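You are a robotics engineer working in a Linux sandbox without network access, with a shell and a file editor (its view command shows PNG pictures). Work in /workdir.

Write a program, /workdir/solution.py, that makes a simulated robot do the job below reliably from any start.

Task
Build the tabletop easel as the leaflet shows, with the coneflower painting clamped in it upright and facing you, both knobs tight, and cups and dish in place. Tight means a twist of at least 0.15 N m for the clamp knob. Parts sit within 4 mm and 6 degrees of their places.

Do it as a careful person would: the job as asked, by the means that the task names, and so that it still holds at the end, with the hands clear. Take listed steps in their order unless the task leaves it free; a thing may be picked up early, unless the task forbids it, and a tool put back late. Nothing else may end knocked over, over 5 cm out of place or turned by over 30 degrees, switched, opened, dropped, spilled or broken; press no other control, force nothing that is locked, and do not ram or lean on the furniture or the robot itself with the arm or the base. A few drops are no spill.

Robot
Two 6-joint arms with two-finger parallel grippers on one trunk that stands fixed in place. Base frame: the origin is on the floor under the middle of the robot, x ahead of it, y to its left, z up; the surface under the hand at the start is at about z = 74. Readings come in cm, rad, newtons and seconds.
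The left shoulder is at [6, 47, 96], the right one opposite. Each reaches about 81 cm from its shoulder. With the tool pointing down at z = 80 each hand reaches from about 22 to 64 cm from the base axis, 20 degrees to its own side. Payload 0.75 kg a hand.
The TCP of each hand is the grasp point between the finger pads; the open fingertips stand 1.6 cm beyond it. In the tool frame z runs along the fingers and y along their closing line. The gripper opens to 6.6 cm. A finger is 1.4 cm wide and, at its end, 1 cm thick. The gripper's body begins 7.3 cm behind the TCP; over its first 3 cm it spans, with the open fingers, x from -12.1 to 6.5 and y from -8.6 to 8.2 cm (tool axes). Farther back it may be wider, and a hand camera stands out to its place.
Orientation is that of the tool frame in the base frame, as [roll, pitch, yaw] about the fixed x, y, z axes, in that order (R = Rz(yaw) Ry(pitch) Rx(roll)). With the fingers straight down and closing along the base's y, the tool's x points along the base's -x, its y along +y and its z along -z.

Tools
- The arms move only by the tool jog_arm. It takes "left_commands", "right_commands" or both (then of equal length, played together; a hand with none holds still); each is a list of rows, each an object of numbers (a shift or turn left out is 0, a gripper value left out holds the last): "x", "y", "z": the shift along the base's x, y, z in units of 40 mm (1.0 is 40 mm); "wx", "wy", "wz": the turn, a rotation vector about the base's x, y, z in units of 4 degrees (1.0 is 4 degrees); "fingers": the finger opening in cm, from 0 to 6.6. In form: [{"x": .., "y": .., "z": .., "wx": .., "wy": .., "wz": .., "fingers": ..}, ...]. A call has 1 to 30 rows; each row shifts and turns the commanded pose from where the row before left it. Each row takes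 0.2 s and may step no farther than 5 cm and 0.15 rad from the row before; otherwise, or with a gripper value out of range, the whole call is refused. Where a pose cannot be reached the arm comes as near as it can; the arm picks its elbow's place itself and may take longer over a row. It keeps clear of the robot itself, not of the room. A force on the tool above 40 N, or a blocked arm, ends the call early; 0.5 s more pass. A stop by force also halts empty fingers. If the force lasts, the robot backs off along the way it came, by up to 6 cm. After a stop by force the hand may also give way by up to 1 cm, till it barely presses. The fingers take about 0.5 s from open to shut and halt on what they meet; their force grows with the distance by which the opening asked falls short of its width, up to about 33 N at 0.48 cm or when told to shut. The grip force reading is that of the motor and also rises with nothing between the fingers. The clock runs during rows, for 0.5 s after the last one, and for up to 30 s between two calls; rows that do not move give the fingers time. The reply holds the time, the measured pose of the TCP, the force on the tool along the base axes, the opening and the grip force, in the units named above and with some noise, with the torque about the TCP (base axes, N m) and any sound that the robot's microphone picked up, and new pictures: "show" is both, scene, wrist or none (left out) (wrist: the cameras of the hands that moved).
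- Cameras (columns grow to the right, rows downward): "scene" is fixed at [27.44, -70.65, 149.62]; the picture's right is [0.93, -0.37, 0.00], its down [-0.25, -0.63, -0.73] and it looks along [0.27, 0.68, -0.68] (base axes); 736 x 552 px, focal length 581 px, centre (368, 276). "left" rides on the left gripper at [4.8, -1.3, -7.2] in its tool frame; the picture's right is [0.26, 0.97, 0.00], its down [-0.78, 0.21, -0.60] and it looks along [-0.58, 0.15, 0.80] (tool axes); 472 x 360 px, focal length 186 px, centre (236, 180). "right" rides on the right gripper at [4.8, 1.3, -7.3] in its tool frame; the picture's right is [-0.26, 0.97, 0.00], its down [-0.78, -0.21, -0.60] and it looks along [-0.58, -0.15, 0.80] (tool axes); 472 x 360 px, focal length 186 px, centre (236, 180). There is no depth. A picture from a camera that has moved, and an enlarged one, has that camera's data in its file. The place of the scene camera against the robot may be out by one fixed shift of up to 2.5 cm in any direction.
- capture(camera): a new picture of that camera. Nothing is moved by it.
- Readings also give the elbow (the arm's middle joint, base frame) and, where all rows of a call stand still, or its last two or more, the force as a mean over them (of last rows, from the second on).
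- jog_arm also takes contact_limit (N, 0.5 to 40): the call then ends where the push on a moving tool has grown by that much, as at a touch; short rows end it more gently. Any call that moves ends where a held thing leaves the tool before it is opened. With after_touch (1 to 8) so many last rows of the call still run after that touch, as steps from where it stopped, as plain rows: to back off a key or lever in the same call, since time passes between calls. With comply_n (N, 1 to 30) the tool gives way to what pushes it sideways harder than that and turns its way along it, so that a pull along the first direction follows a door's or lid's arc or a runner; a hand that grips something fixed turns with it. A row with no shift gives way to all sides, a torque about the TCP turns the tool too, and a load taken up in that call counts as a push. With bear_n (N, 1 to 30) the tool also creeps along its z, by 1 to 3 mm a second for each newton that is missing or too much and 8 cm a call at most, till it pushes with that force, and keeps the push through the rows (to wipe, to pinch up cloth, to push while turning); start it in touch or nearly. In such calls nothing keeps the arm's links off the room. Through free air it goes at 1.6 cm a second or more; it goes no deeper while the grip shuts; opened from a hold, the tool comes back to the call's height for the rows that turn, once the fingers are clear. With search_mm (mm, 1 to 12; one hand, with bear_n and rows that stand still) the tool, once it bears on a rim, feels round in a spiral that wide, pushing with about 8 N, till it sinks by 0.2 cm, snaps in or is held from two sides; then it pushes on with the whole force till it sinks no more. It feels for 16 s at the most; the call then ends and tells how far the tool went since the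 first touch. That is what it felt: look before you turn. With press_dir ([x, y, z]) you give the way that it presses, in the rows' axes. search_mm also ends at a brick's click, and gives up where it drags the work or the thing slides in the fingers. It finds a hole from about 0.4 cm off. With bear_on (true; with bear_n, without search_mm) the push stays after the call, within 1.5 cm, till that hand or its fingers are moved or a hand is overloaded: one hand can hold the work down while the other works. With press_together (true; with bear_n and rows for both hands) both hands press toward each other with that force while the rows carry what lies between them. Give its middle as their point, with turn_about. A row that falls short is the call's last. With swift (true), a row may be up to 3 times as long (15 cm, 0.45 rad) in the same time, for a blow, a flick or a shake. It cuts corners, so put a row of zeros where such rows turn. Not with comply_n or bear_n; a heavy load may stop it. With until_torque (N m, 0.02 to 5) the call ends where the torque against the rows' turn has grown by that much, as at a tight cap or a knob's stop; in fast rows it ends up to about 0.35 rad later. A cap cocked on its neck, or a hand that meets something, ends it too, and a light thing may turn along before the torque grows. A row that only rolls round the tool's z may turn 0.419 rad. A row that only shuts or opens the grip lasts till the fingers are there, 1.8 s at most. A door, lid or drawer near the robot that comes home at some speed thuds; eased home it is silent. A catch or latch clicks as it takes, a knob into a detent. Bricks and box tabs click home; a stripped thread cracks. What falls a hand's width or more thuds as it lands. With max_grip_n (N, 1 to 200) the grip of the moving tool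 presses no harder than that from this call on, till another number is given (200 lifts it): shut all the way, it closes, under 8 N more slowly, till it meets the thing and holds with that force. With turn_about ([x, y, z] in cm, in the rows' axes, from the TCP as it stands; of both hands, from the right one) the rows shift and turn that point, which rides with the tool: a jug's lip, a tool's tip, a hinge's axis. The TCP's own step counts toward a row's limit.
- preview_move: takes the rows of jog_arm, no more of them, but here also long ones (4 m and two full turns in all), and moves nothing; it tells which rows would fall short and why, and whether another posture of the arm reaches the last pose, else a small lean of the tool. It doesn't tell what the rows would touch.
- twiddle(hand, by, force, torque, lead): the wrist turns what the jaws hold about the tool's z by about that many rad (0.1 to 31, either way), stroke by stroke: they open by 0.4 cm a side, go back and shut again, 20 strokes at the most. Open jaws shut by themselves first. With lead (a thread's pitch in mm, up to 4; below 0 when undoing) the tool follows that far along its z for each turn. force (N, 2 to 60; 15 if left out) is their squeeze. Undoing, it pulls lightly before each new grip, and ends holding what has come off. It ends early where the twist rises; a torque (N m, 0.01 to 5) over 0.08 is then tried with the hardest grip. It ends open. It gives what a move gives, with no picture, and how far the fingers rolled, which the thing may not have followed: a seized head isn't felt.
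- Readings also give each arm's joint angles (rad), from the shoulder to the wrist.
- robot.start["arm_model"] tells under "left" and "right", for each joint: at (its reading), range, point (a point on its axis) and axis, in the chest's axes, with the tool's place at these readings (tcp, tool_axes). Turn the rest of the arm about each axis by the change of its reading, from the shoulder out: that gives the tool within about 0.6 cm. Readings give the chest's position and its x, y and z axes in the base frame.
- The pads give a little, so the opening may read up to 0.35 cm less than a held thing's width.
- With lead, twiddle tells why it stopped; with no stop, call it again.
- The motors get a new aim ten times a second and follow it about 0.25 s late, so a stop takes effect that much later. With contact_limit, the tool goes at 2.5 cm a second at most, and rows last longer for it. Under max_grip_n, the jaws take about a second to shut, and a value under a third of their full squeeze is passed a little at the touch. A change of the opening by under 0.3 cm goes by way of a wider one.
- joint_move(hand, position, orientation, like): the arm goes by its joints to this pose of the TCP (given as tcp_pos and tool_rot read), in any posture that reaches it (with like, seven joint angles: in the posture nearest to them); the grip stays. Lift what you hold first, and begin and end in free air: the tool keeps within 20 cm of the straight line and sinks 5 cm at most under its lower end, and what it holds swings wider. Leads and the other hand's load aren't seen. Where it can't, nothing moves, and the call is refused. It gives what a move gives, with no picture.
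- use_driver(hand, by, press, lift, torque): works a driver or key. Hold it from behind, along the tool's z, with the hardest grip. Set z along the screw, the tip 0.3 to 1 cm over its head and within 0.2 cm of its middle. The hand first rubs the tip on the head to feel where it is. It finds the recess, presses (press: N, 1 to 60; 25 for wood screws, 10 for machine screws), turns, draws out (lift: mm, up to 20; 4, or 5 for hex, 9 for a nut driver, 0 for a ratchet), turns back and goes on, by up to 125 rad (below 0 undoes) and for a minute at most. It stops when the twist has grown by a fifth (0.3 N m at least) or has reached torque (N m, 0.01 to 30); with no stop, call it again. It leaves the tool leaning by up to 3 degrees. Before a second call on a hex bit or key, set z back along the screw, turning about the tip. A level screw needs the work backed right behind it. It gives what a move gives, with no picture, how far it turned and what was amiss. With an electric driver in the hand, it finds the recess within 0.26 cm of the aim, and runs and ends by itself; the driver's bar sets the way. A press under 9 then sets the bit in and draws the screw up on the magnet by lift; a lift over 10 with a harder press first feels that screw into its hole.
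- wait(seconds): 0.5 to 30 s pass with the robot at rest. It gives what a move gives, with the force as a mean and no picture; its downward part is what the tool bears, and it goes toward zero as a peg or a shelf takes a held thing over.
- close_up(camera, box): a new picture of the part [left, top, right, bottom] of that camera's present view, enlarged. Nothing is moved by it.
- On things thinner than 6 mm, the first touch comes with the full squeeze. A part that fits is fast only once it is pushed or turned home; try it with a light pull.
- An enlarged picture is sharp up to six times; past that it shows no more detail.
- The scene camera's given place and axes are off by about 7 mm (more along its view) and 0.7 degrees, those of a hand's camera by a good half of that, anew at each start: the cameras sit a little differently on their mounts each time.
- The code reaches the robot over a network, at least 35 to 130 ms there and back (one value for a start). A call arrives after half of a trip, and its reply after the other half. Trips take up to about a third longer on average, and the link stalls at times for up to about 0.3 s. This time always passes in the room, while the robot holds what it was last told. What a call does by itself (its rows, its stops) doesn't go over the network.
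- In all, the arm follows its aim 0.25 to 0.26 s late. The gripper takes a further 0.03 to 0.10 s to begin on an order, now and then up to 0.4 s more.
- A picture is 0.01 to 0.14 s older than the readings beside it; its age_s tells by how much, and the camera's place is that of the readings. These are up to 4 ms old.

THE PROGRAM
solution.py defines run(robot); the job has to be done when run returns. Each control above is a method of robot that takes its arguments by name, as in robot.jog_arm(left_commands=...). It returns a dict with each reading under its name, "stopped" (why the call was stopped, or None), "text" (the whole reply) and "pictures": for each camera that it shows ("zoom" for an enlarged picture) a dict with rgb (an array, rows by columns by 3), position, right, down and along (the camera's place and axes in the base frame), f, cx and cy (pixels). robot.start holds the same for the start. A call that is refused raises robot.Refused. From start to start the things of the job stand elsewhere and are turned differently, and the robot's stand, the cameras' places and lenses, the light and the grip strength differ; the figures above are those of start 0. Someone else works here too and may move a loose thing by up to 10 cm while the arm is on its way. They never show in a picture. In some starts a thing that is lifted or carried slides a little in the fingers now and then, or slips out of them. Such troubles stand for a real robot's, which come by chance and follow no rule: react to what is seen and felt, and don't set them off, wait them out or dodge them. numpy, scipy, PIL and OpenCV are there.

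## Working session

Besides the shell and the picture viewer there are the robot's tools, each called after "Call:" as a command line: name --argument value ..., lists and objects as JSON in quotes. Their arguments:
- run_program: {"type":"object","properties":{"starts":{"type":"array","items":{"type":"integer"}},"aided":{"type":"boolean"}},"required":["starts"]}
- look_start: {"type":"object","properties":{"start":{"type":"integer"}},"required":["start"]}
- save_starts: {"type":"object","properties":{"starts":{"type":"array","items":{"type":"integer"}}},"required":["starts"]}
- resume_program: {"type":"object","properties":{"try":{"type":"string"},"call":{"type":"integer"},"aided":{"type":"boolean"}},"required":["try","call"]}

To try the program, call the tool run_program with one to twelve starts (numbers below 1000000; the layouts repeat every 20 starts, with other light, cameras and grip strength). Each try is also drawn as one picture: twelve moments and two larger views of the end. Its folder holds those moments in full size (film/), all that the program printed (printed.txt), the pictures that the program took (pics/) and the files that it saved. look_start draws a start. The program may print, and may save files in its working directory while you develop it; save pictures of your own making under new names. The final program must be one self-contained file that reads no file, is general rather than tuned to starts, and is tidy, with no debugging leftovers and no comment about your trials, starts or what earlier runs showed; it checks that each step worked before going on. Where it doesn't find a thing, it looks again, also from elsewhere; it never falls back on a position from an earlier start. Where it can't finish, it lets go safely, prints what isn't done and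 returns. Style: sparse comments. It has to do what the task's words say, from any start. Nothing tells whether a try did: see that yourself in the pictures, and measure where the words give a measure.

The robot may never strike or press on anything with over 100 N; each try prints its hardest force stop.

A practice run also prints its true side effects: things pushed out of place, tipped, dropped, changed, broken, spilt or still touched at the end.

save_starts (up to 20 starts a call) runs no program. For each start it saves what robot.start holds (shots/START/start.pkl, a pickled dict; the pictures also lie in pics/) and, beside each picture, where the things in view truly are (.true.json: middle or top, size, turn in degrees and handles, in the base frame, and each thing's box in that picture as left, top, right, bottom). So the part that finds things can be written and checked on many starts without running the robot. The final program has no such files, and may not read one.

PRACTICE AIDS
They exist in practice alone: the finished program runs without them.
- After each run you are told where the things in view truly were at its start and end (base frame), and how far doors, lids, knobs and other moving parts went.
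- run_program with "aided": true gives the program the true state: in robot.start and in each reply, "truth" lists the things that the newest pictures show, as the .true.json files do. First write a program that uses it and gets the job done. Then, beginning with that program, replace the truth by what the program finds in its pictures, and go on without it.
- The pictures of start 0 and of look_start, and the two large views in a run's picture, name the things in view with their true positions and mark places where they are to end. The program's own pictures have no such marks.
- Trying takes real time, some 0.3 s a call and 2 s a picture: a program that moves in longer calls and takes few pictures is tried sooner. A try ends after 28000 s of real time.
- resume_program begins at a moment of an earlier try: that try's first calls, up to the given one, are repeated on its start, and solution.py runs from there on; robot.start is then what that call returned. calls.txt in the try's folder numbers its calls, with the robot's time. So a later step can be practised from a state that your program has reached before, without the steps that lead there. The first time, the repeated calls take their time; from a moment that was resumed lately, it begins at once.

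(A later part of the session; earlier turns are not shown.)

```bash
cd /workdir; cat src/a_geom.py src/b_parts.py src/e_arm.py
```

```text
"""Builds the tabletop easel. Lengths are in cm, poses are 4 x 4 matrices in a world tied to the board."""
import contextlib
import functools
import heapq
import itertools

import cv2
import numpy as np
from numpy.linalg import inv, norm
from scipy.sparse.csgraph import dijkstra
from scipy.spatial import ConvexHull
from scipy.spatial.transform import Rotation

X, Y, Z = np.eye(3)
EYE = np.eye(4)
DEG = np.pi / 180
RANDOM = np.random.default_rng(0)
cv2.setNumThreads(1)


class Mishap(Exception):
    """A step did not work out and has to be tried again."""


class Stuck(Exception):
    """The job cannot be finished."""


# ---------------------------------------------------------------- geometry

def first(row):
    return row[0]


def unit(v):
    return np.asarray(v, float) / (norm(v, axis=-1, keepdims=True) + 1e-12)


def skew(v):
    return np.cross(np.eye(3), np.asarray(v, float)[..., None, :])


def rot(vec):
    angle = norm(vec, axis=-1)[..., None, None]
    k = skew(vec) / (angle + 1e-12)
    return np.eye(3) + np.sin(angle) * k + (1 - np.cos(angle)) * k @ k


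def rotvec(R):
    return Rotation.from_matrix(R[:3, :3]).as_rotvec()


def pose(p=(0, 0, 0), R=np.eye(3)):
    T = np.zeros(np.broadcast_shapes(np.shape(p)[:-1], R.shape[:-2]) + (4, 4))
    T[..., :3, :3], T[..., :3, 3], T[..., 3, 3] = R, p, 1
    return T


def shift(x=0.0, y=0.0, z=0.0):
    return pose(np.stack(np.broadcast_arrays(x, y, z), -1))


def turn(axis, degrees, about=np.zeros(3)):
    R = rot(unit(axis) * np.asarray(degrees)[..., None] * DEG)
    return pose(about - R @ np.asarray(about, float), R)


def facing(z, y):
    """The rotation with this z axis and its y axis as near as can be to y."""
    z = unit(z)
    x = unit(np.cross(y, z))
    return np.stack(np.broadcast_arrays(x, np.cross(z, x), z), -1)


def nudge(six):
    return pose(six[..., :3], rot(six[..., 3:]))


def offset(T):
    return np.r_[T[:3, 3], rotvec(T)]


def apply(T, points):
    points = np.asarray(points, float)
    return points @ T[..., :3, :3].swapaxes(-1, -2) + (T[..., None, :3, 3] if points.ndim > 1 else T[..., :3, 3])


def adjoint(T):
    A = np.zeros((6, 6))
    A[:3, :3] = A[3:, 3:] = T[:3, :3]
    A[:3, 3:] = skew(T[:3, 3]) @ T[:3, :3]
    return A


def apart(A, B):
    """Distance and angle in degrees between two poses."""
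    cosine = (np.sum(A[..., :3, :3] * B[..., :3, :3], (-1, -2)) - 1) / 2
    return norm(A[..., :3, 3] - B[..., :3, 3], axis=-1), np.arccos(np.clip(cosine, -1, 1)) / DEG


def between(a, b):
    return np.arccos(np.clip(np.sum(unit(a) * unit(b), -1), -1, 1)) / DEG


def blend(A, B, t):
    return A @ nudge(offset(inv(A) @ B) * np.asarray(t)[..., None])


def swing(a, b):
    """The smallest rotation that takes direction a to direction b."""
    return rot(unit(np.cross(a, b) + 1e-9 * np.cross(a, (0.6, 0.8, 0.1))) * between(a, b)[..., None] * DEG)


def heading(T):
    return np.arctan2(T[1, 0] - T[0, 1], T[0, 0] + T[1, 1]) / DEG


def box(xs, ys, zs):
    return np.array(list(itertools.product(xs, ys, zs)), float)


def prism(outline, zs):
    return np.array([(x, y, z) for x, y in outline for z in zs], float)


def lathe(profile, x=0.0, y=0.0, sides=24):
    angles = np.arange(sides) * 2 * np.pi / sides
    grow = 2 / (1 + np.cos(np.pi / sides))
    return np.array([(x + grow * r * np.cos(a), y + grow * r * np.sin(a), z) for r, z in profile for a in angles])


def octagon(hx, hy, cut):
    return [(sx * x, sy * y) for sx in (-1, 1) for sy in (-1, 1) for x, y in ((hx, hy - cut), (hx - cut, hy))]


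class Convex:
    def __init__(self, corners):
        hull = ConvexHull(corners)
        self.corners = corners[hull.vertices]
        planes = hull.equations[np.unique(hull.equations.round(5) + 0.0, axis=0, return_index=True)[1]]
        self.n, self.d = planes[:, :3], planes[:, 3]
        self.centre, self.half = (corners.min(0) + corners.max(0)) / 2, np.ptp(corners, axis=0) / 2
        self.radius = norm(corners - self.centre, axis=1).max()
        self.round = self.half[0] if len(planes) > 12 and np.isclose(*self.half[:2]) else 0.0
        edges = {}
        for i, (face, others) in enumerate(zip(hull.simplices, hull.neighbors)):
            for k, j in enumerate(others):
                n1, n2 = hull.equations[i, :3], hull.equations[j, :3]
                if n1 @ n2 < 0.9999:
                    edges[tuple(sorted(np.delete(face, k)))] = n1, n2
        self.edges = [(corners[a], corners[b], *edges[a, b]) for a, b in sorted(edges)]

    def depth(self, points):
        """Negative inside; outside, no more than the true distance."""
        return (points @ self.n.T + self.d).max(-1)

    def distance(self, points):
        """From the box or the cylinder that holds this solid."""
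        out = np.abs(points - self.centre) - self.half + (self.round, self.round, 0)
        flat = np.hypot(*np.maximum(out[:, :2], 0).T) + np.minimum(out[:, :2].max(1), 0) - self.round
        return np.hypot(np.maximum(flat, 0), np.maximum(out[:, 2], 0)) + np.minimum(np.maximum(flat, out[:, 2]), 0)

    def span(self, eye, rays):
        """Where the rays eye + t * ray enter and leave."""
        rate = rays @ self.n.T
        t = -(self.n @ eye + self.d) / np.where(np.abs(rate) < 1e-9, 1e-9, rate)
        return np.where(rate <= -1e-9, t, -np.inf).max(1), np.where(rate > -1e-9, t, np.inf).min(1)

    def balls(self):
        """Rows of centre and radius that fill the solid, and its corners."""
        r = self.half.min()
        grid = box(*(np.linspace(r - h, h - r, int(np.ceil(2 * (h - r) / max(1.5 * r, 1.3))) + 1) for h in self.half))
        corners = box(*[(-1, 1)] * 3) * (self.half - np.array((0.3, 0.3, 0)) * self.round)
        return np.vstack([np.c_[grid + self.centre, np.full(len(grid), r)], np.c_[corners + self.centre, np.zeros(8)]])


class Shape:
    """Convex solids less convex holes, with points along the edges that a camera may see."""

    def __init__(self, solids, holes=(), step=0.15, blur=0.02, keep=None, rough=False):
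        self.blur, self.rough = blur, rough
        self.solids, self.holes = [Convex(c) for c in solids], [Convex(c) for c in holes]
        self.corners = np.vstack([s.corners for s in self.solids])
        self.centre = (self.corners.min(0) + self.corners.max(0)) / 2
        self.radius = norm(self.corners - self.centre, axis=1).max()
        if step:
            self.trace_edges(step, keep)

    def trace_edges(self, step, keep):
        rows = []
        for piece in self.solids + self.holes:
            for a, b, n1, n2 in piece.edges:
                soft = n1 @ n2 > 0.6
                if not (soft and piece in self.holes):
                    count = int(norm(b - a) / step + 0.437) or 1
                    points = a + np.outer((np.arange(count) + 0.5) / count, b - a)
                    rows.append(np.c_[points, np.tile(np.r_[unit(b - a), n1, n2, soft], (count, 1))])
        rows = np.vstack(rows)
        P, along, n1 = rows[:, :3], rows[:, 3:6], rows[:, 6:9]
        ring = np.arange(12) * np.pi / 6 + 0.13
        filled = np.mean([self.inside(P + 0.02 * (np.cos(a) * n1 + np.sin(a) * np.cross(along, n1))) for a in ring], 0)
        rows = rows[np.where(rows[:, 12] > 0, filled < 0.55, np.abs(filled - 0.5) > 0.1) & (filled > 0) & (filled < 1)]
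        rows = rows[keep(rows[:, :3])] if keep else rows
        self.P, self.along, self.n1, self.n2 = np.split(rows[:, :12], 4, axis=1)
        self.soft = rows[:, 12] > 0

    def balls(self):
        return np.vstack([s.balls() for s in self.solids])

    def inside(self, points):
        hit = np.any([s.depth(points) < 0 for s in self.solids], 0)
        for hole in self.holes:
            hit &= hole.depth(points) > 0
        return hit

    def hides(self, eye, points):
        """Which points lie behind this shape as seen from eye (all in the shape's frame)."""
        rays = points - eye
        length = norm(rays, axis=1)
        rays = rays / length[:, None]
        hidden = np.zeros(len(points), bool)
        for solid in self.solids:
            to = solid.centre - eye
            near = np.flatnonzero(~hidden & (to @ to - (rays @ to) ** 2 < solid.radius ** 2))
            if len(near):
                t0, t1 = solid.span(eye, rays[near])
                t0, t1 = np.maximum(t0, 0.3), np.minimum(t1, length[near] - 0.01)
                near, t0, t1 = near[t1 > t0], t0[t1 > t0], t1[t1 > t0]
                through = t1 - t0
                for hole in self.holes if len(near) else ():
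                    h0, h1 = hole.span(eye, rays[near])
                    through -= np.maximum(np.minimum(h1, t1) - np.maximum(h0, t0), 0)
                hidden[near] = through > 0.02
        return hidden


class Body:
    """A frame that may carry a shape and ride on a parent."""

    def __init__(self, name, shape=None, local=EYE, parent=None):
        self.name, self.shape, self.local, self.parent = name, shape, local, parent

    @property
    def T(self):
        return self.local if self.parent is None else self.parent.T @ self.local

    @property
    def centre(self):
        return apply(self.T, self.shape.centre)

    def chain(self):
        return [self] + (self.parent.chain() if self.parent else [])

    def basis(self):
        """The twists, in its own axes, of its uncertain coordinates."""
        return np.eye(6)

    def move(self, step):
        self.local = self.local @ nudge(step)


def clearance(centres, radii, bodies, cap=3.0):
    """For each set of balls, how near it comes to the bodies."""
    flat, radii = centres.reshape(-1, 3), np.broadcast_to(radii, centres.shape[:-1]).ravel()
    gaps = np.full(len(flat), cap)
    if len(flat):
        low, high = (flat - radii[:, None] - cap).T.copy(), (flat + radii[:, None] + cap).T.copy()
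        lowest, highest = low.min(1), high.max(1)
        for body in bodies:
            T = body.T
            corners = apply(T, body.shape.corners)
            a, b = corners.min(0), corners.max(0)
            if np.all(a < highest) and np.all(b > lowest):
                near = np.flatnonzero((low[2] < b[2]) & (high[1] > a[1]) & (low[1] < b[1]) & (high[0] > a[0])
                                      & (low[0] < b[0]) & (high[2] > a[2]))
                local = (flat[near] - T[:3, 3]) @ T[:3, :3]
                for solid in body.shape.solids if len(near) else ():
                    gaps[near] = np.minimum(gaps[near], solid.distance(local) - radii[near])
    return gaps.reshape(centres.shape[:-1]).min(-1)


def hidden(eye, points, bodies):
    covered, rays = np.zeros(len(points), bool), unit(points - eye)
    for body in bodies:
        T = body.T
        to = apply(T, body.shape.centre) - eye
        near = np.flatnonzero(~covered & (to @ to - np.maximum(rays @ to, 0) ** 2 < body.shape.radius ** 2))
        if len(near):
            covered[near] = body.shape.hides((eye - T[:3, 3]) @ T[:3, :3], (points[near] - T[:3, 3]) @ T[:3, :3])
    return covered


# ---------------------------------------------------------------- what is known how well

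def spread(cm, degrees):
    """A pose covariance from one or three figures each for shift and turn."""
    return np.diag(np.r_[np.broadcast_to(cm, 3), np.broadcast_to(degrees, 3) * DEG] ** 2)


class Belief:
    """The joint covariance of all uncertain bodies: the arms' errors, the cameras' mounts and the parts."""

    def __init__(self):
        self.slots, self.P = {}, np.zeros((0, 0))

    def forget(self, body, cov, frame=None):
        if body not in self.slots:
            self.slots[body] = slice(len(self.P), len(self.P) + len(cov))
            self.P = np.pad(self.P, (0, len(cov)))
        self.P[self.slots[body]] = self.P[:, self.slots[body]] = 0
        self.loosen(body, cov, frame)

    def loosen(self, body, cov, frame=None):
        """Adds cov, given in the body's own axes or in those of a frame."""
        if frame is not None:
            to_body = adjoint(inv(body.T) @ frame)
            cov = to_body @ cov @ to_body.T
        self.P[self.slots[body], self.slots[body]] += cov

    def rates(self, body, other, frame):
        """How the body moves against the other, as a twist in frame, with each coordinate."""
        rates, back = np.zeros((6, len(self.P))), inv(frame)
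        mine, theirs = body.chain(), other.chain() if other else []
        for link in set(mine) ^ set(theirs):
            if link in self.slots:
                rates[:, self.slots[link]] = (1 if link in mine else -1) * adjoint(back @ link.T) @ link.basis()
        return rates

    def attach(self, body, parent):
        """Lets the body ride on another parent from now on."""
        change = np.eye(len(self.P))
        change[self.slots[body]] = self.rates(body, parent, body.T)
        self.P = change @ self.P @ change.T
        body.local, body.parent = (body.T if parent is None else inv(parent.T) @ body.T), parent

    def reframe(self, body, T):
        """Takes another frame in the body, at T in the present one."""
        change = np.eye(len(self.P))
        change[self.slots[body], self.slots[body]] = adjoint(inv(T))
        self.P, body.local = change @ self.P @ change.T, body.local @ T

    def move(self, step):
        for body, slot in self.slots.items():
            if step[slot].any():
                body.move(step[slot])

    def save(self):
        return self.P.copy(), [(body, dict(vars(body))) for body in self.slots]

    def restore(self, saved):
        self.P = saved[0].copy()
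        for body, state in saved[1]:
            vars(body).update(state)


# ---------------------------------------------------------------- the kit and the gripper
# Each part has x towards the easel's back, y to its left and z up, as it sits in the finished easel.

TABLE_Z, BOARD_Z = 74.0, 75.1
PLATE, SPAN, LEAN = 1.75, 5.5, 12.0
SOCKET, SHAFT, SHOULDER, STUD, PEG_HOLE = 3.8, 23.3, 23.55, 25.4, 6.5
FRAME = shift(2.159, 0, 2.093) @ turn(Y, LEAN)
SIDES = (1, -1)


def socket_block(y):
    top = apply(FRAME, box((-1.49, 1.49), (y - 1.785, y + 1.785), (SOCKET,)))
    return np.vstack([top, top - np.outer(top[:, 2] - PLATE, FRAME[:3, 2] / FRAME[2, 2])])


def bar(xs, zs, half=8.8):
    return box(xs, (-half, half), zs)


def slots():
    return [box((-0.77, 0.77), (s * SPAN - 1.07, s * SPAN + 1.07), (0, 1.6)) for s in SIDES]


RESTS = ([box((-9.5, -2.5), (y - 0.39, y + 0.39), (0, 1.4)) for y in (28.72, 36.72)]
         + [box((x - 0.39, x + 0.39), (13.4, 21.4), (0, 0.8)) for x in (-10, 5)]
         + [box((-3.9, -1.72), (y - 0.39, y + 0.39), (0, 1.2)) for y in (-16, -31)]
         + [box((11.7, 13.5), (s * 3.5 - 0.9, s * 3.5 + 0.9), (0, 2.2)) for s in SIDES])
SHAPES = {
    'board': Shape([box((-16.5, 16.5), (-42, 42), (TABLE_Z - BOARD_Z, 0))], step=0.4, blur=0.2),
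    'rests': Shape(RESTS, [lathe([(0.33, 0.5), (0.33, 2.2)], 12.6, s * 3.5) for s in SIDES], blur=0.05),
    'leaflet': Shape([box((0, 0.3), (-21, 21), (0, 29.7))], step=0.5, blur=0.2),
    'base': Shape([box((-9.65, 9.65), (-10.5, 10.5), (0, PLATE))] + [socket_block(s * SPAN) for s in SIDES],
< truncated lines 388-496 >
...imum(-np.cos(q[..., 5]) * np.sign(q[..., 4]), 0)
    return np.nan_to_num(np.min([2.2 - np.abs(q[..., 0]), 1.24 - np.abs(q[..., 1]), q[..., 2] - 0.36, 2.75 - q[..., 2],
                                 3.0 - np.abs(q[..., 3]), 3.0 - np.abs(q[..., 5]), q[..., 4] + 1.8,
                                 2.1 - 0.45 * bracket - np.abs(q[..., 4])], 0), nan=-1)


def sag(q):
    """By how much each joint comes to rest short of its aim under the arm's weight."""
    frames = joint_frames(q)
    weights = ((1, apply(frames[1], (2, 0, 20)), 0.078), (2, apply(frames[2], (13, 0, 0)), 0.074),
               (5, apply(frames[6], (-1, 0, -11)), 0.088))
    moments = [sum(w * np.cross(p - frames[j][..., :3, 3], Z) for link, p, w in weights if link >= j) for j in range(6)]
    return GIVE * np.stack([np.sum(moments[j] * (frames[j][..., :3, :3] @ AXES[j]), -1) for j in range(6)], -1)


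def joint_twists(frames):
    back = inv(frames[6])
    return np.array([adjoint(back @ f)[:, 3:] @ axis for f, axis in zip(frames, AXES)]).T


def as_rows(aims):
    T = joint_frames(np.array(aims))[6]
    steps = [np.r_[(b - a)[:3, 3] / 4, rotvec(b @ inv(a)) / DEG / 4] for a, b in zip(T, T[1:])]
    shares = [int(max(norm(step[:3]) / 1.2, norm(step[3:]) / 2.1)) + 1 for step in steps]
    return [dict(zip(('x', 'y', 'z', 'wx', 'wy', 'wz'), map(float, step / n))) for step, n in zip(steps, shares) for _ in range(n)]


class Hand(Body):
    """The tool's frame: the joints' readings with a fixed and a wandering error for each."""

    def __init__(self, name, shape, shoulder):
        super().__init__(name, shape, parent=shoulder)
        self.q, self.trim = np.zeros(6), np.zeros(12)

    @property
    def error(self):
        return self.trim[:6] + self.trim[6:]

    def basis(self):
        return self.twists

    def move(self, step):
        self.trim = self.trim + step
        self.frames = joint_frames(self.q + self.error)
        self.local, self.twists = self.frames[6], np.tile(joint_twists(self.frames), 2)


class Arm:
    def __init__(self, robot, belief, side, trunk):
        self.robot, self.belief, self.side, self.name = robot, belief, side, 'left' if side > 0 else 'right'
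        self.signs = np.array([-side, 1, 1, -side, 1, -side])
        self.root = shift(6, 47 * side, 96)
        self.shoulder = Body('shoulder', local=self.root, parent=trunk)
        self.hand = Hand(self.name + ' hand', gripper_shape(side), self.shoulder)
        self.camera = Body(self.name + ' camera', local=MOUNTS[side], parent=self.hand)
        self.tips = [Body('finger', TIPS[s], parent=self.hand) for s in SIDES]
        self.fingers = [Body('finger', FINGERS[s], parent=self.hand) for s in SIDES]
        self.links = [Body('link', shape, parent=self.shoulder) for shape in (UPPER_ARM, FOREARM)]
        self.body_balls = np.vstack([self.hand.shape.balls() + (0, 0, 0, 0.5), WRIST_BALLS])
        belief.forget(self.shoulder, spread(0.3, 0.3))
        belief.forget(self.hand, np.diag(np.r_[np.array([0.7, 0.7, 0.7, 2.5, 2.5, 2.5]) * DEG, WANDER] ** 2))
        belief.forget(self.camera, spread(0.3, 0.45))
        self.read(robot.start)
        self.held, self.home, self.target, self.aim = None, np.array((0, *FOLDS[0])), None, self.q + sag(self.q)

    @property
    def q(self):
        return self.hand.q

    @property
    def T(self):
        return self.hand.T

    @property
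    def origin(self):
        """Where the next path begins: while the arm presses on something, where it is trying to get to."""
        return self.q if self.target is None else self.target

    @property
    def bodies(self):
        return [self.hand] + self.fingers + self.links

    def bodies_at(self, q, gap=OPEN):
        frames = [self.shoulder.T @ f for f in joint_frames(q + self.hand.error)]
        poses = [frames[6]] + [frames[6] @ shift(y=s * gap / 2) for s in SIDES] + frames[1:3]
        return [Body(body.name, body.shape, T) for body, T in zip(self.bodies, poses)]

    def read(self, reply):
        q = np.delete(reply[self.name + '_joint angles'], 2) * self.signs
        tool = pose(reply[self.name + '_tcp_pos'], Rotation.from_euler('xyz', reply[self.name + '_tool_rot']).as_matrix())
        frames, weight = joint_frames(q), np.array([0.07, 0.07, 0.07, 1, 1, 1])
        J = joint_twists(frames) * weight[:, None]
        q = q + np.linalg.solve(J.T @ J + np.eye(6), J.T @ (weight * offset(inv(self.root @ frames[6]) @ tool)))
        self.gap, self.force = reply[self.name + '_finger_gap'], np.array(reply[self.name + '_force'])
        self.torque, self.time = np.array(reply[self.name + '_wrist_torque']), reply['time_s']
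        kept = np.r_[np.ones(6), np.full(6, np.exp(-norm(q - self.q) / 0.15))]
        slot, P = self.belief.slots[self.hand], self.belief.P
        P[slot] *= kept[:, None]
        P[:, slot] *= kept
        P[slot, slot] += np.diag((1 - kept ** 2) * np.r_[WANDER, WANDER] ** 2)
        self.hand.q = q
        self.hand.move((kept - 1) * self.hand.trim)
        for s, tip, finger in zip(SIDES, self.tips, self.fingers):
            tip.local = finger.local = shift(y=s * self.gap / 2)
        self.links[0].local, self.links[1].local = self.hand.frames[1:3]

    def fk(self, q):
        return self.shoulder.T @ joint_frames(q + self.hand.error)[6]

    def ik(self, T):
        return joint_angles(inv(self.shoulder.T) @ T) - self.hand.error

    def hand_balls(self, gap):
        """Balls round the hand, in the tool's frame."""
        gap = np.asarray(gap, float)[..., None, None]
        fingers = [FINGER_BALLS * (1, s, 1, 1) + gap * (0, s / 2, 0, 0) for s in SIDES]
        return np.concatenate(fingers + [self.body_balls + 0 * gap], -2)

    def room(self, q, gap, bodies, load=None):
        """How near the arm comes to the bodies at each q; load is a held part's balls in the tool's frame."""
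        frames = [self.shoulder.T @ f for f in joint_frames(q + self.hand.error)]
        groups = [(frames[6], self.hand_balls(gap)), (frames[2], FOREARM_BALLS)] + ([] if load is None else [(frames[6], load)])
        centres = np.concatenate([apply(T, balls[..., :3]) for T, balls in groups], -2)
        radii = np.concatenate([np.broadcast_to(balls[..., 3], T.shape[:-2] + balls.shape[-2:-1]) for T, balls in groups], -1)
        elbow = clearance(apply(frames[1], 30 * Z)[..., None, :], 5.5, [body for body in bodies if body.shape is ROOM])
        return np.minimum(clearance(centres, radii, bodies), elbow)

    def load(self):
        if self.held:
            balls = self.held.shape.balls()
            return np.c_[apply(self.held.local, balls[:, :3]), balls[:, 3]]

    def reach(self, tracks, gap, bodies, least=0.0):
        """For tracks of hand poses (N, W, 4, 4): the cost of each, infinite where it won't do, and its joint angles."""
        q = self.ik(tracks)
        spare = np.minimum(leeway(q), np.abs(q[..., 4]) - 0.12).min(1)
        jump = np.abs(np.diff(q, axis=1, prepend=q[:, :1])).max((1, 3))
        cost = np.where((spare > 0.03) & (jump < 1.0), 0.12 / np.maximum(spare, 0.03) + jump + 1.5 * (q[:, 0, :, 4] < 0)
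                        + 0.1 * np.abs(q[:, 0, :, 3]) ** 2 + 0.03 * np.abs(q[:, 0, :, 5]) ** 2, np.inf)
        q, cost = q[np.arange(len(q)), :, cost.argmin(1)], cost.min(1)
        gap, room = np.broadcast_to(gap, cost.shape), np.full(len(cost), 3.0)
        for w in range(q.shape[1]):
            ok = np.isfinite(cost) & (room > least)
            room[ok] = np.minimum(room[ok], self.room(q[ok, w], gap[ok], bodies))
        return np.where(room > least, cost + 0.25 / (np.maximum(room - least, 0) + 0.15), np.inf), q

    def route(self, goal, bodies):
        """A path to the joint angles goal that keeps clear of the bodies, by a lazily checked road map."""
        load, ends = self.load(), np.array([self.q, goal])
        near = np.minimum(self.room(ends, self.gap, bodies, load) - 0.1, 1.5)
        up = self.held.local[:3, 2] if self.held and self.held.name in ('cup', 'dish') else None
        level = 0 if up is None else min((self.fk(ends)[:, 2, :3] @ up).min() - 0.05, 0.8)
        bent = 0.1 if ends[:, 4].min() > 0.1 else -np.inf

        def free(q):
            away = norm((q[:, None] - ends) * PACE, axis=-1)
            ok = (leeway(q) > min(0, leeway(ends).min() - 0.01)) & (q[:, 4] > bent)
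            ok &= up is None or self.fk(q)[:, 2, :3] @ up > level
            ok[ok] = self.room(q[ok], self.gap, bodies, load) > np.minimum((near + 1.5 * away).min(1), 1.5)[ok]
            return ok

        def passable(a, b):
            q = np.linspace(a, b, int(norm((b - a) * PACE) / 0.08) + 2)
            return free(q[::5]).all() and free(q).all()

        if passable(*ends):
            return [goal]
        for noise in (0.25, 0.5, 0.9, 0.35, 0.7, 1.2):
            T = self.fk(ends)[:, None]
            lifted = self.ik(np.concatenate([shift(z=np.array([4, 9, 16])) @ T, T @ shift(z=np.array([-4, -9, -14]))], 1))
            mixed = ends[0] + np.clip(RANDOM.uniform(-0.2, 1.2, (500, 1)), 0, 1) * (ends[1] - ends[0])
            mixed += RANDOM.normal(size=(500, 6)) * noise * (0.6, 0.7, 0.7, 1, 1, 1) - (0, 0.8 * noise, 0, 0, 0, 0)
            nodes = np.vstack([lifted.reshape(-1, 6), mixed[:160 if up is None else 500]])
            nodes = np.vstack([ends, nodes[free(nodes)][:140]])
            lengths = norm((nodes[:, None] - nodes) * PACE, axis=-1)
            lengths, checked = lengths + 0.25 * lengths ** 1.5 + 0.6, set()
            lengths[0, 1] = lengths[1, 0] = 0
            for _ in range(150):
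                before, path = dijkstra(lengths, indices=0, return_predecessors=True)[1], [1]
                while path[0] > 0:
                    path.insert(0, before[path[0]])
                if path[0] < 0:
                    break
                for a, b in zip(path, path[1:]):
                    if (a, b) not in checked and not passable(nodes[a], nodes[b]):
                        lengths[a, b] = lengths[b, a] = 0
                        break
                    checked.add((a, b))
                else:
                    return list(nodes[path[1:]])
        raise Mishap('no clear way for the %s arm' % self.name)

    def line(self, poses, whole=True):
        """Joint angles along straight lines of the hand through these poses, or as far as the arm can follow them."""
        path = [self.origin]
        for T in np.reshape(poses, (-1, 4, 4)):
            here = self.fk(path[-1])
            count = int(max(apart(here, T)[0], apart(here, T)[1] / 4)) + 1
            for q in self.ik(blend(here, T, np.arange(1, count + 1) / count)):
                q = q[np.argmin(np.nan_to_num(norm(q - path[-1], axis=1), nan=9))]
                if leeway(q) < -0.05 or np.abs(q - path[-1]).max() > 0.6:
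                    if whole:
                        raise Mishap('the %s arm cannot follow a line' % self.name)
                    return path
                path.append(q)
        return path[1:]

    def aims(self, path, step):
        """Aims for the joints, row by row, that lead them along the path by their sag and friction."""
        knots = np.array([self.origin] + list(path))
        fine = np.vstack([np.linspace(a, b, int(np.abs(b - a).max() / 0.02) + 1, endpoint=False)
                          for a, b in zip(knots, knots[1:])] + [knots[-1]])
        T = joint_frames(fine)[6]
        cm, degrees = apart(T[1:], T[:-1])
        run = np.r_[0, np.cumsum(np.max([cm, degrees / 2.2, np.abs(np.diff(fine, axis=0)).max(1) * 20], 0) + 1e-6)]
        ramp = np.minimum(np.arange(1, 600) * 0.34, 1) * step
        count = next(n for n in range(1, 600) if np.minimum(ramp[:n], ramp[n - 1::-1]).sum() >= run[-1])
        marks = np.r_[0, 0, np.cumsum(np.minimum(ramp[:count], ramp[count - 1::-1]))]
        q = np.stack([np.interp(marks * run[-1] / marks[-1], run, column) for column in fine.T], 1)
        lead = self.aim - sag(self.origin) - self.origin
        excess = lead - np.clip(lead, -PLAY, PLAY)
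        leads = [lead - excess + np.clip(0.35 * excess, -0.002, 0.002)]
        for moving in np.diff(q[1:], axis=0)[np.r_[0, 0:count]]:
            leads.append(np.where(np.abs(moving) > 1e-5, np.sign(moving) * PLAY, np.clip(leads[-1], -PLAY, PLAY)))
        return q + sag(q) + leads

    def send(self, rows, **options):
        reply = self.robot.jog_arm(**{self.name + '_commands': rows}, **options)
        for arm in self.pair:
            arm.read(reply)
        if reply['stopped']:
            self.aim, self.target = self.q, None
            raise Mishap(reply['stopped'])
        return reply

    def drive(self, aims, fingers=None, target=None, **limits):
        """Plays the aims, of which the first is the present one."""
        rows, self.aim, self.target = as_rows(aims) + [{}], aims[-1], target
        if fingers is not None:
            rows[0]['fingers'] = float(np.clip(fingers, 0, OPEN))
        for part in np.array_split(rows, (len(rows) + 29) // 30):
            self.send(list(part), **limits)

    def follow(self, path, step=3.2, fingers=None, pressing=False, **limits):
        self.drive(self.aims(path, step), fingers, path[-1] if pressing else None, **limits)

    def settle(self, T, within=0.08, point=np.zeros(3), free=np.zeros(3), tries=6):
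        """Brings a point of the tool to its place for the pose T, any error along the direction free counting less."""
        for _ in range(tries):
            error = apply(self.T, point) - apply(T, point)
            if norm(error - 0.7 * free * (free @ error)) < within and apart(self.T, T)[1] < 8 * within:
                break
            q = self.line(T)[-1]
            aims = self.aims([np.where(np.abs(q - self.q) * PACE > 0.0012, q, self.q)], 1.5)
            # The controller passes over small changes of aim; a brief roll makes it take up the last one.
            self.drive(np.vstack([aims[:-1], aims[-1] - np.copysign((0, 0, 0, 0, 0, 0.02), aims[-1] - self.q), aims[-1]]))

    def slide(self, poses, step=1.5, **options):
        self.follow(self.line(poses), step, **options)

    def touch_down(self, T):
        """Sets the fingertips down on what is under them at T, and leaves them bearing on it."""
        self.settle(shift(z=0.5) @ T, 0.15, PAD)
        self.slide(shift(z=-0.3) @ T, 0.7, pressing=True)
        log('   touch down',(self.T - T)[:3,3],self.force) #DEV

    def draw_back(self, cm=5.0, first_step=EYE):
        """Draws the hand back along its fingers, after a first step in the world's axes."""
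        self.target = None
        self.follow(self.line(first_step @ self.T @ shift(z=np.array((0, -cm))), False), 1.5)

    def twist(self, T):
        """The torque on the tool about the z axis of T, in N m."""
        return (self.torque + np.cross((self.T - T)[:3, 3] / 100, self.force)) @ T[:3, 2]

    def grip(self, gap, force=None):
        self.send([{'fingers': float(np.clip(gap, 0, OPEN))}], **({'max_grip_n': force} if force else {}))
```

```bash
cd /workdir; sed -n 28,95p src/b_parts.py; sed -n 1,45p src/e_arm.py
```

```text
         + [box((-3.9, -1.72), (y - 0.39, y + 0.39), (0, 1.2)) for y in (-16, -31)]
         + [box((11.7, 13.5), (s * 3.5 - 0.9, s * 3.5 + 0.9), (0, 2.2)) for s in SIDES])
SHAPES = {
    'board': Shape([box((-16.5, 16.5), (-42, 42), (TABLE_Z - BOARD_Z, 0))], step=0.4, blur=0.2),
    'rests': Shape(RESTS, [lathe([(0.33, 0.5), (0.33, 2.2)], 12.6, s * 3.5) for s in SIDES], blur=0.05),
    'leaflet': Shape([box((0, 0.3), (-21, 21), (0, 29.7))], step=0.5, blur=0.2),
    'base': Shape([box((-9.65, 9.65), (-10.5, 10.5), (0, PLATE))] + [socket_block(s * SPAN) for s in SIDES],
                  [apply(FRAME @ shift(y=s * SPAN), bar((-0.72, 0.72), (0, SOCKET), 1.02)) for s in SIDES]
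                  + [lathe([(2.19, PLATE - 0.7), (2.19, PLATE)], -6.365, s * 7.21) for s in SIDES]
                  + [bar((-8.65, -4.08), (PLATE - 0.7, PLATE), 3.39)]),
    'upright': Shape([np.vstack([bar((-0.69, 0.69), (0, SHAFT), 0.99), bar((-0.48, 0.48), (SHOULDER,), 0.78)]),
                      lathe([(0.285, SHOULDER), (0.285, STUD)], sides=12)],
                     [apply(shift(z=PEG_HOLE) @ turn(Y, 90), lathe([(0.33, -0.7), (0.33, 0.7)], sides=16))], step=0.1),
    'peg': Shape([lathe([(0.62, 0), (0.7, 0.08), (0.7, 1.42), (0.62, 1.5)]),
                  lathe([(0.17, -2), (0.285, -1.82), (0.285, 0)], sides=16)], step=0.06),
    'ledge': Shape([bar((-3.6, 1.5), (0, 1.6)), bar((-3.6, -3.15), (1.6, 2.28)), bar((-1.9, -1.45), (1.6, 2.28))], slots()),
    'painting': Shape([bar((-0.2, 0.2), (0, 11), 8)]),
    'clamp': Shape([bar((-1.9, 1.5), (0, 1.6)), bar((-1.9, -1.45), (-0.7, 0))], slots()),
    'rail': Shape([bar((-1.2, 1.2), (0, 1.2), 7.5)], [lathe([(0.39, 0), (0.39, 1.2)], 0, s * SPAN, 16) for s in SIDES]),
    'knob': Shape([lathe([(1.25, 0.42), (1.34, 0.52), (1.34, 1.5), (1.25, 1.6)]), lathe([(0.75, 0), (0.75, 0.42)])],
                  [lathe([(0.32, 0), (0.32, 1.6)], sides=16)], step=0.1, blur=0.055, rough=True),
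    'cup': Shape([lathe([(1.9, 0), (2.1, 0.2), (2.1, 3.6)])], [lathe([(1.95, 0.3), (1.95, 3.6)])], blur=0.05),
    'dish': Shape([np.vstack([prism(octagon(2.2, 3.3, 0.3), (0.15, 1.62)), prism(octagon(2.07, 3.17, 0.26), (0, 1.75))])],
                  [box((-1.9, 1.9), (-3, 3), (0.3, 1.75))], blur=0.07,
                  keep=lambda P: (np.abs(P[:, :2]) > (2, 3.1)).any(1) ^ (P[:, 2] > 1.74)),
}


def tip_shape(side):
    """The edges of a finger that the hand's own camera sees."""
    wedge = np.vstack([box((-0.21, 0.815), (0.02, 0.08), (1.56,)), box((-2.51, 2.07), (0.636, 3.13), (-5,))])
    window = np.vstack([box((0.173,), (0.188, 0.932), (-0.265,)), box((-1.5, 1.136), (0.633, 3.133), (-5,))])

    def telling(P):
        inner = side * P[:, 1] < 0.04 + 0.094 * (1.56 - P[:, 2])
        near = P[:, 0] > 0.77 + 0.191 * (1.56 - P[:, 2])
        return (P[:, 2] > np.where(P[:, 0] < 0.17, -4.6, np.where(inner, -3.2, -2))) & (inner | near)

    return Shape([wedge * (1, side, 1)], [window * (1, side, 1)], step=0.08, keep=telling)


def finger_section(back):
    return box((-max(0.7, 0.25 + 0.36 * back), 0.7 + 0.22 * back + 0.9 * (back > 6)),
               (0.08 * min(back, 6.5) * (back > 2), np.clip(0.1 + 0.47 * back, 1, 3.2)), (1.6 - back,))


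def gripper_shape(side):
    return Shape([box((-2.3, 2.3), (-7.75, 7.75), (-10, -7.7)), box((-2, 2), (-8.3, 8.3), (-10.3, -9)),
                  box((-3.1, 3.1), (-3.9, 3.9), (-17, -7.8)), box((-12.1, -3), (-2.3, 2.3), (-14, -7.6)),
                  box((3, 6.5), (-2.7 * side, 0.1 * side), (-10, -7.4)), box((-2.7, 2.7), (-2.7, 2.7), (-23, -17))], step=None)


PAD = np.array((0, 0, 1.0))
CUTS = (0, 0.9, 1.9, 2.9, 4, 5.6, 7.2)
TIPS = {s: tip_shape(s) for s in SIDES}
FINGERS = {s: Shape([np.vstack([finger_section(a), finger_section(b)]) * (1, s, 1) for a, b in zip(CUTS, CUTS[1:])], step=None)
           for s in SIDES}
FINGER_BALLS = np.array([(*corner, 0) for back in CUTS for corner in finger_section(back)]
                        + [(*finger_section(b).mean(0), 0.2 * b) for b in (1.1, 2, 3.2, 4.7, 6.4)])
WRIST_BALLS = np.array([(0, 0, -20, 4.6)])
FOREARM_BALLS = np.array([(x, 0, 0, 4.8) for x in range(2, 30, 5)])
UPPER_ARM = Shape([box((-3, 7), (-4, 4), (0, 33))], step=None)
FOREARM = Shape([box((-3, 17), (-4.3, 4.3), (-3, 3)), box((17, 32), (-3.4, 3.4), (-2.8, 2.8))], step=None)
MOUNTS = {1: nudge(np.array((4.8, -1.3, -7.33, -0.5445, -0.4177, 1.2643))),
          -1: nudge(np.array((4.8, 1.3, -7.33, -0.4497, -0.5806, 1.759)))}
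TRUNK = Shape([box((-30, 18), (-62, 62), (0, 84.5)), box((-30, -4), (-32, 32), (84, 160))], step=None)
TABLE = Shape([box((-20.7, 46), (-70, 70), (-9, TABLE_Z - BOARD_Z))], step=None)
ROOM = Shape([box((-60, 46), (72, 90), (-9, 90)), box((26, 46), (-70, 70), (44, 90))], step=None)


# ---------------------------------------------------------------- the arms

AXES = (Z, Y, Y, X, Y, X)
LINKS = (EYE, EYE, shift(5.955, 0, 30) @ turn(Y, -90), shift(30), EYE, EYE)
FLANGE = shift(19.97) @ turn(Y, 90)
PLAY = np.array([1.5, 12.5, 6.5, 2.5, 3.5, 2.0]) * 1e-3
GIVE = np.array([0, 2.6, 2.0, 9.0, 8.0, 0]) * 1e-3
WANDER = np.array([0.9, 0.9, 1.0, 1.5, 1.5, 1.2]) * 1e-3
PACE = np.array([3.0, 3.0, 2.5, 1.0, 1.2, 0.8])
FOLDS = ((-1.0, 2.15, 0, 1.3, 0), (-1.1, 2.5, 0, 0.5, 0), (-0.45, 0.9, 0, 0.6, 0))
OPEN = 6.6


def spin(axis, angles):
    i, j = (np.argmax(axis) + 1) % 3, (np.argmax(axis) + 2) % 3
    T = np.tile(EYE, np.shape(angles) + (1, 1))
    T[..., i, i] = T[..., j, j] = np.cos(angles)
    T[..., j, i], T[..., i, j] = np.sin(angles), -np.sin(angles)
    return T


def joint_frames(q):
    """The frames of the six joints and of the tool, from the shoulder."""
    frames = [EYE]
    for j in range(6):
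        frames.append(frames[-1] @ LINKS[j] @ spin(AXES[j], q[..., j]))
    return frames[1:] + [frames[-1] @ FLANGE]


def joint_angles(T):
    """Both wrist postures that put the tool at T, from the shoulder; NaN where it is out of reach."""
    wrist, upper = T[..., :3, 3] - 19.97 * T[..., :3, 2], np.hypot(5.955, 30)
    cosine = (np.sum(wrist ** 2, -1) - upper ** 2 - 900) / (60 * upper)
    bend = np.arccos(np.where(np.abs(cosine) < 1, cosine, np.nan))
    yaw, kink = np.arctan2(wrist[..., 1], wrist[..., 0]), np.arctan2(5.955, 30)
    lift = (np.arctan2(norm(wrist[..., :2], axis=-1), wrist[..., 2]) - kink
            - np.arctan2(30 * np.sin(bend), upper + 30 * cosine))
    M = (spin(Z, yaw) @ spin(Y, lift + bend + kink - np.pi / 2)).swapaxes(-1, -2) @ T @ spin(Y, -np.pi / 2)
    pitch = np.arccos(np.clip(M[..., 0, 0], -1, 1))
    return np.stack([np.stack([yaw, lift, bend + kink, np.arctan2(s * M[..., 1, 0], -s * M[..., 2, 0]), s * pitch,
                               np.arctan2(s * M[..., 0, 1], s * M[..., 0, 2])], -1) for s in (1, -1)], -2)
```

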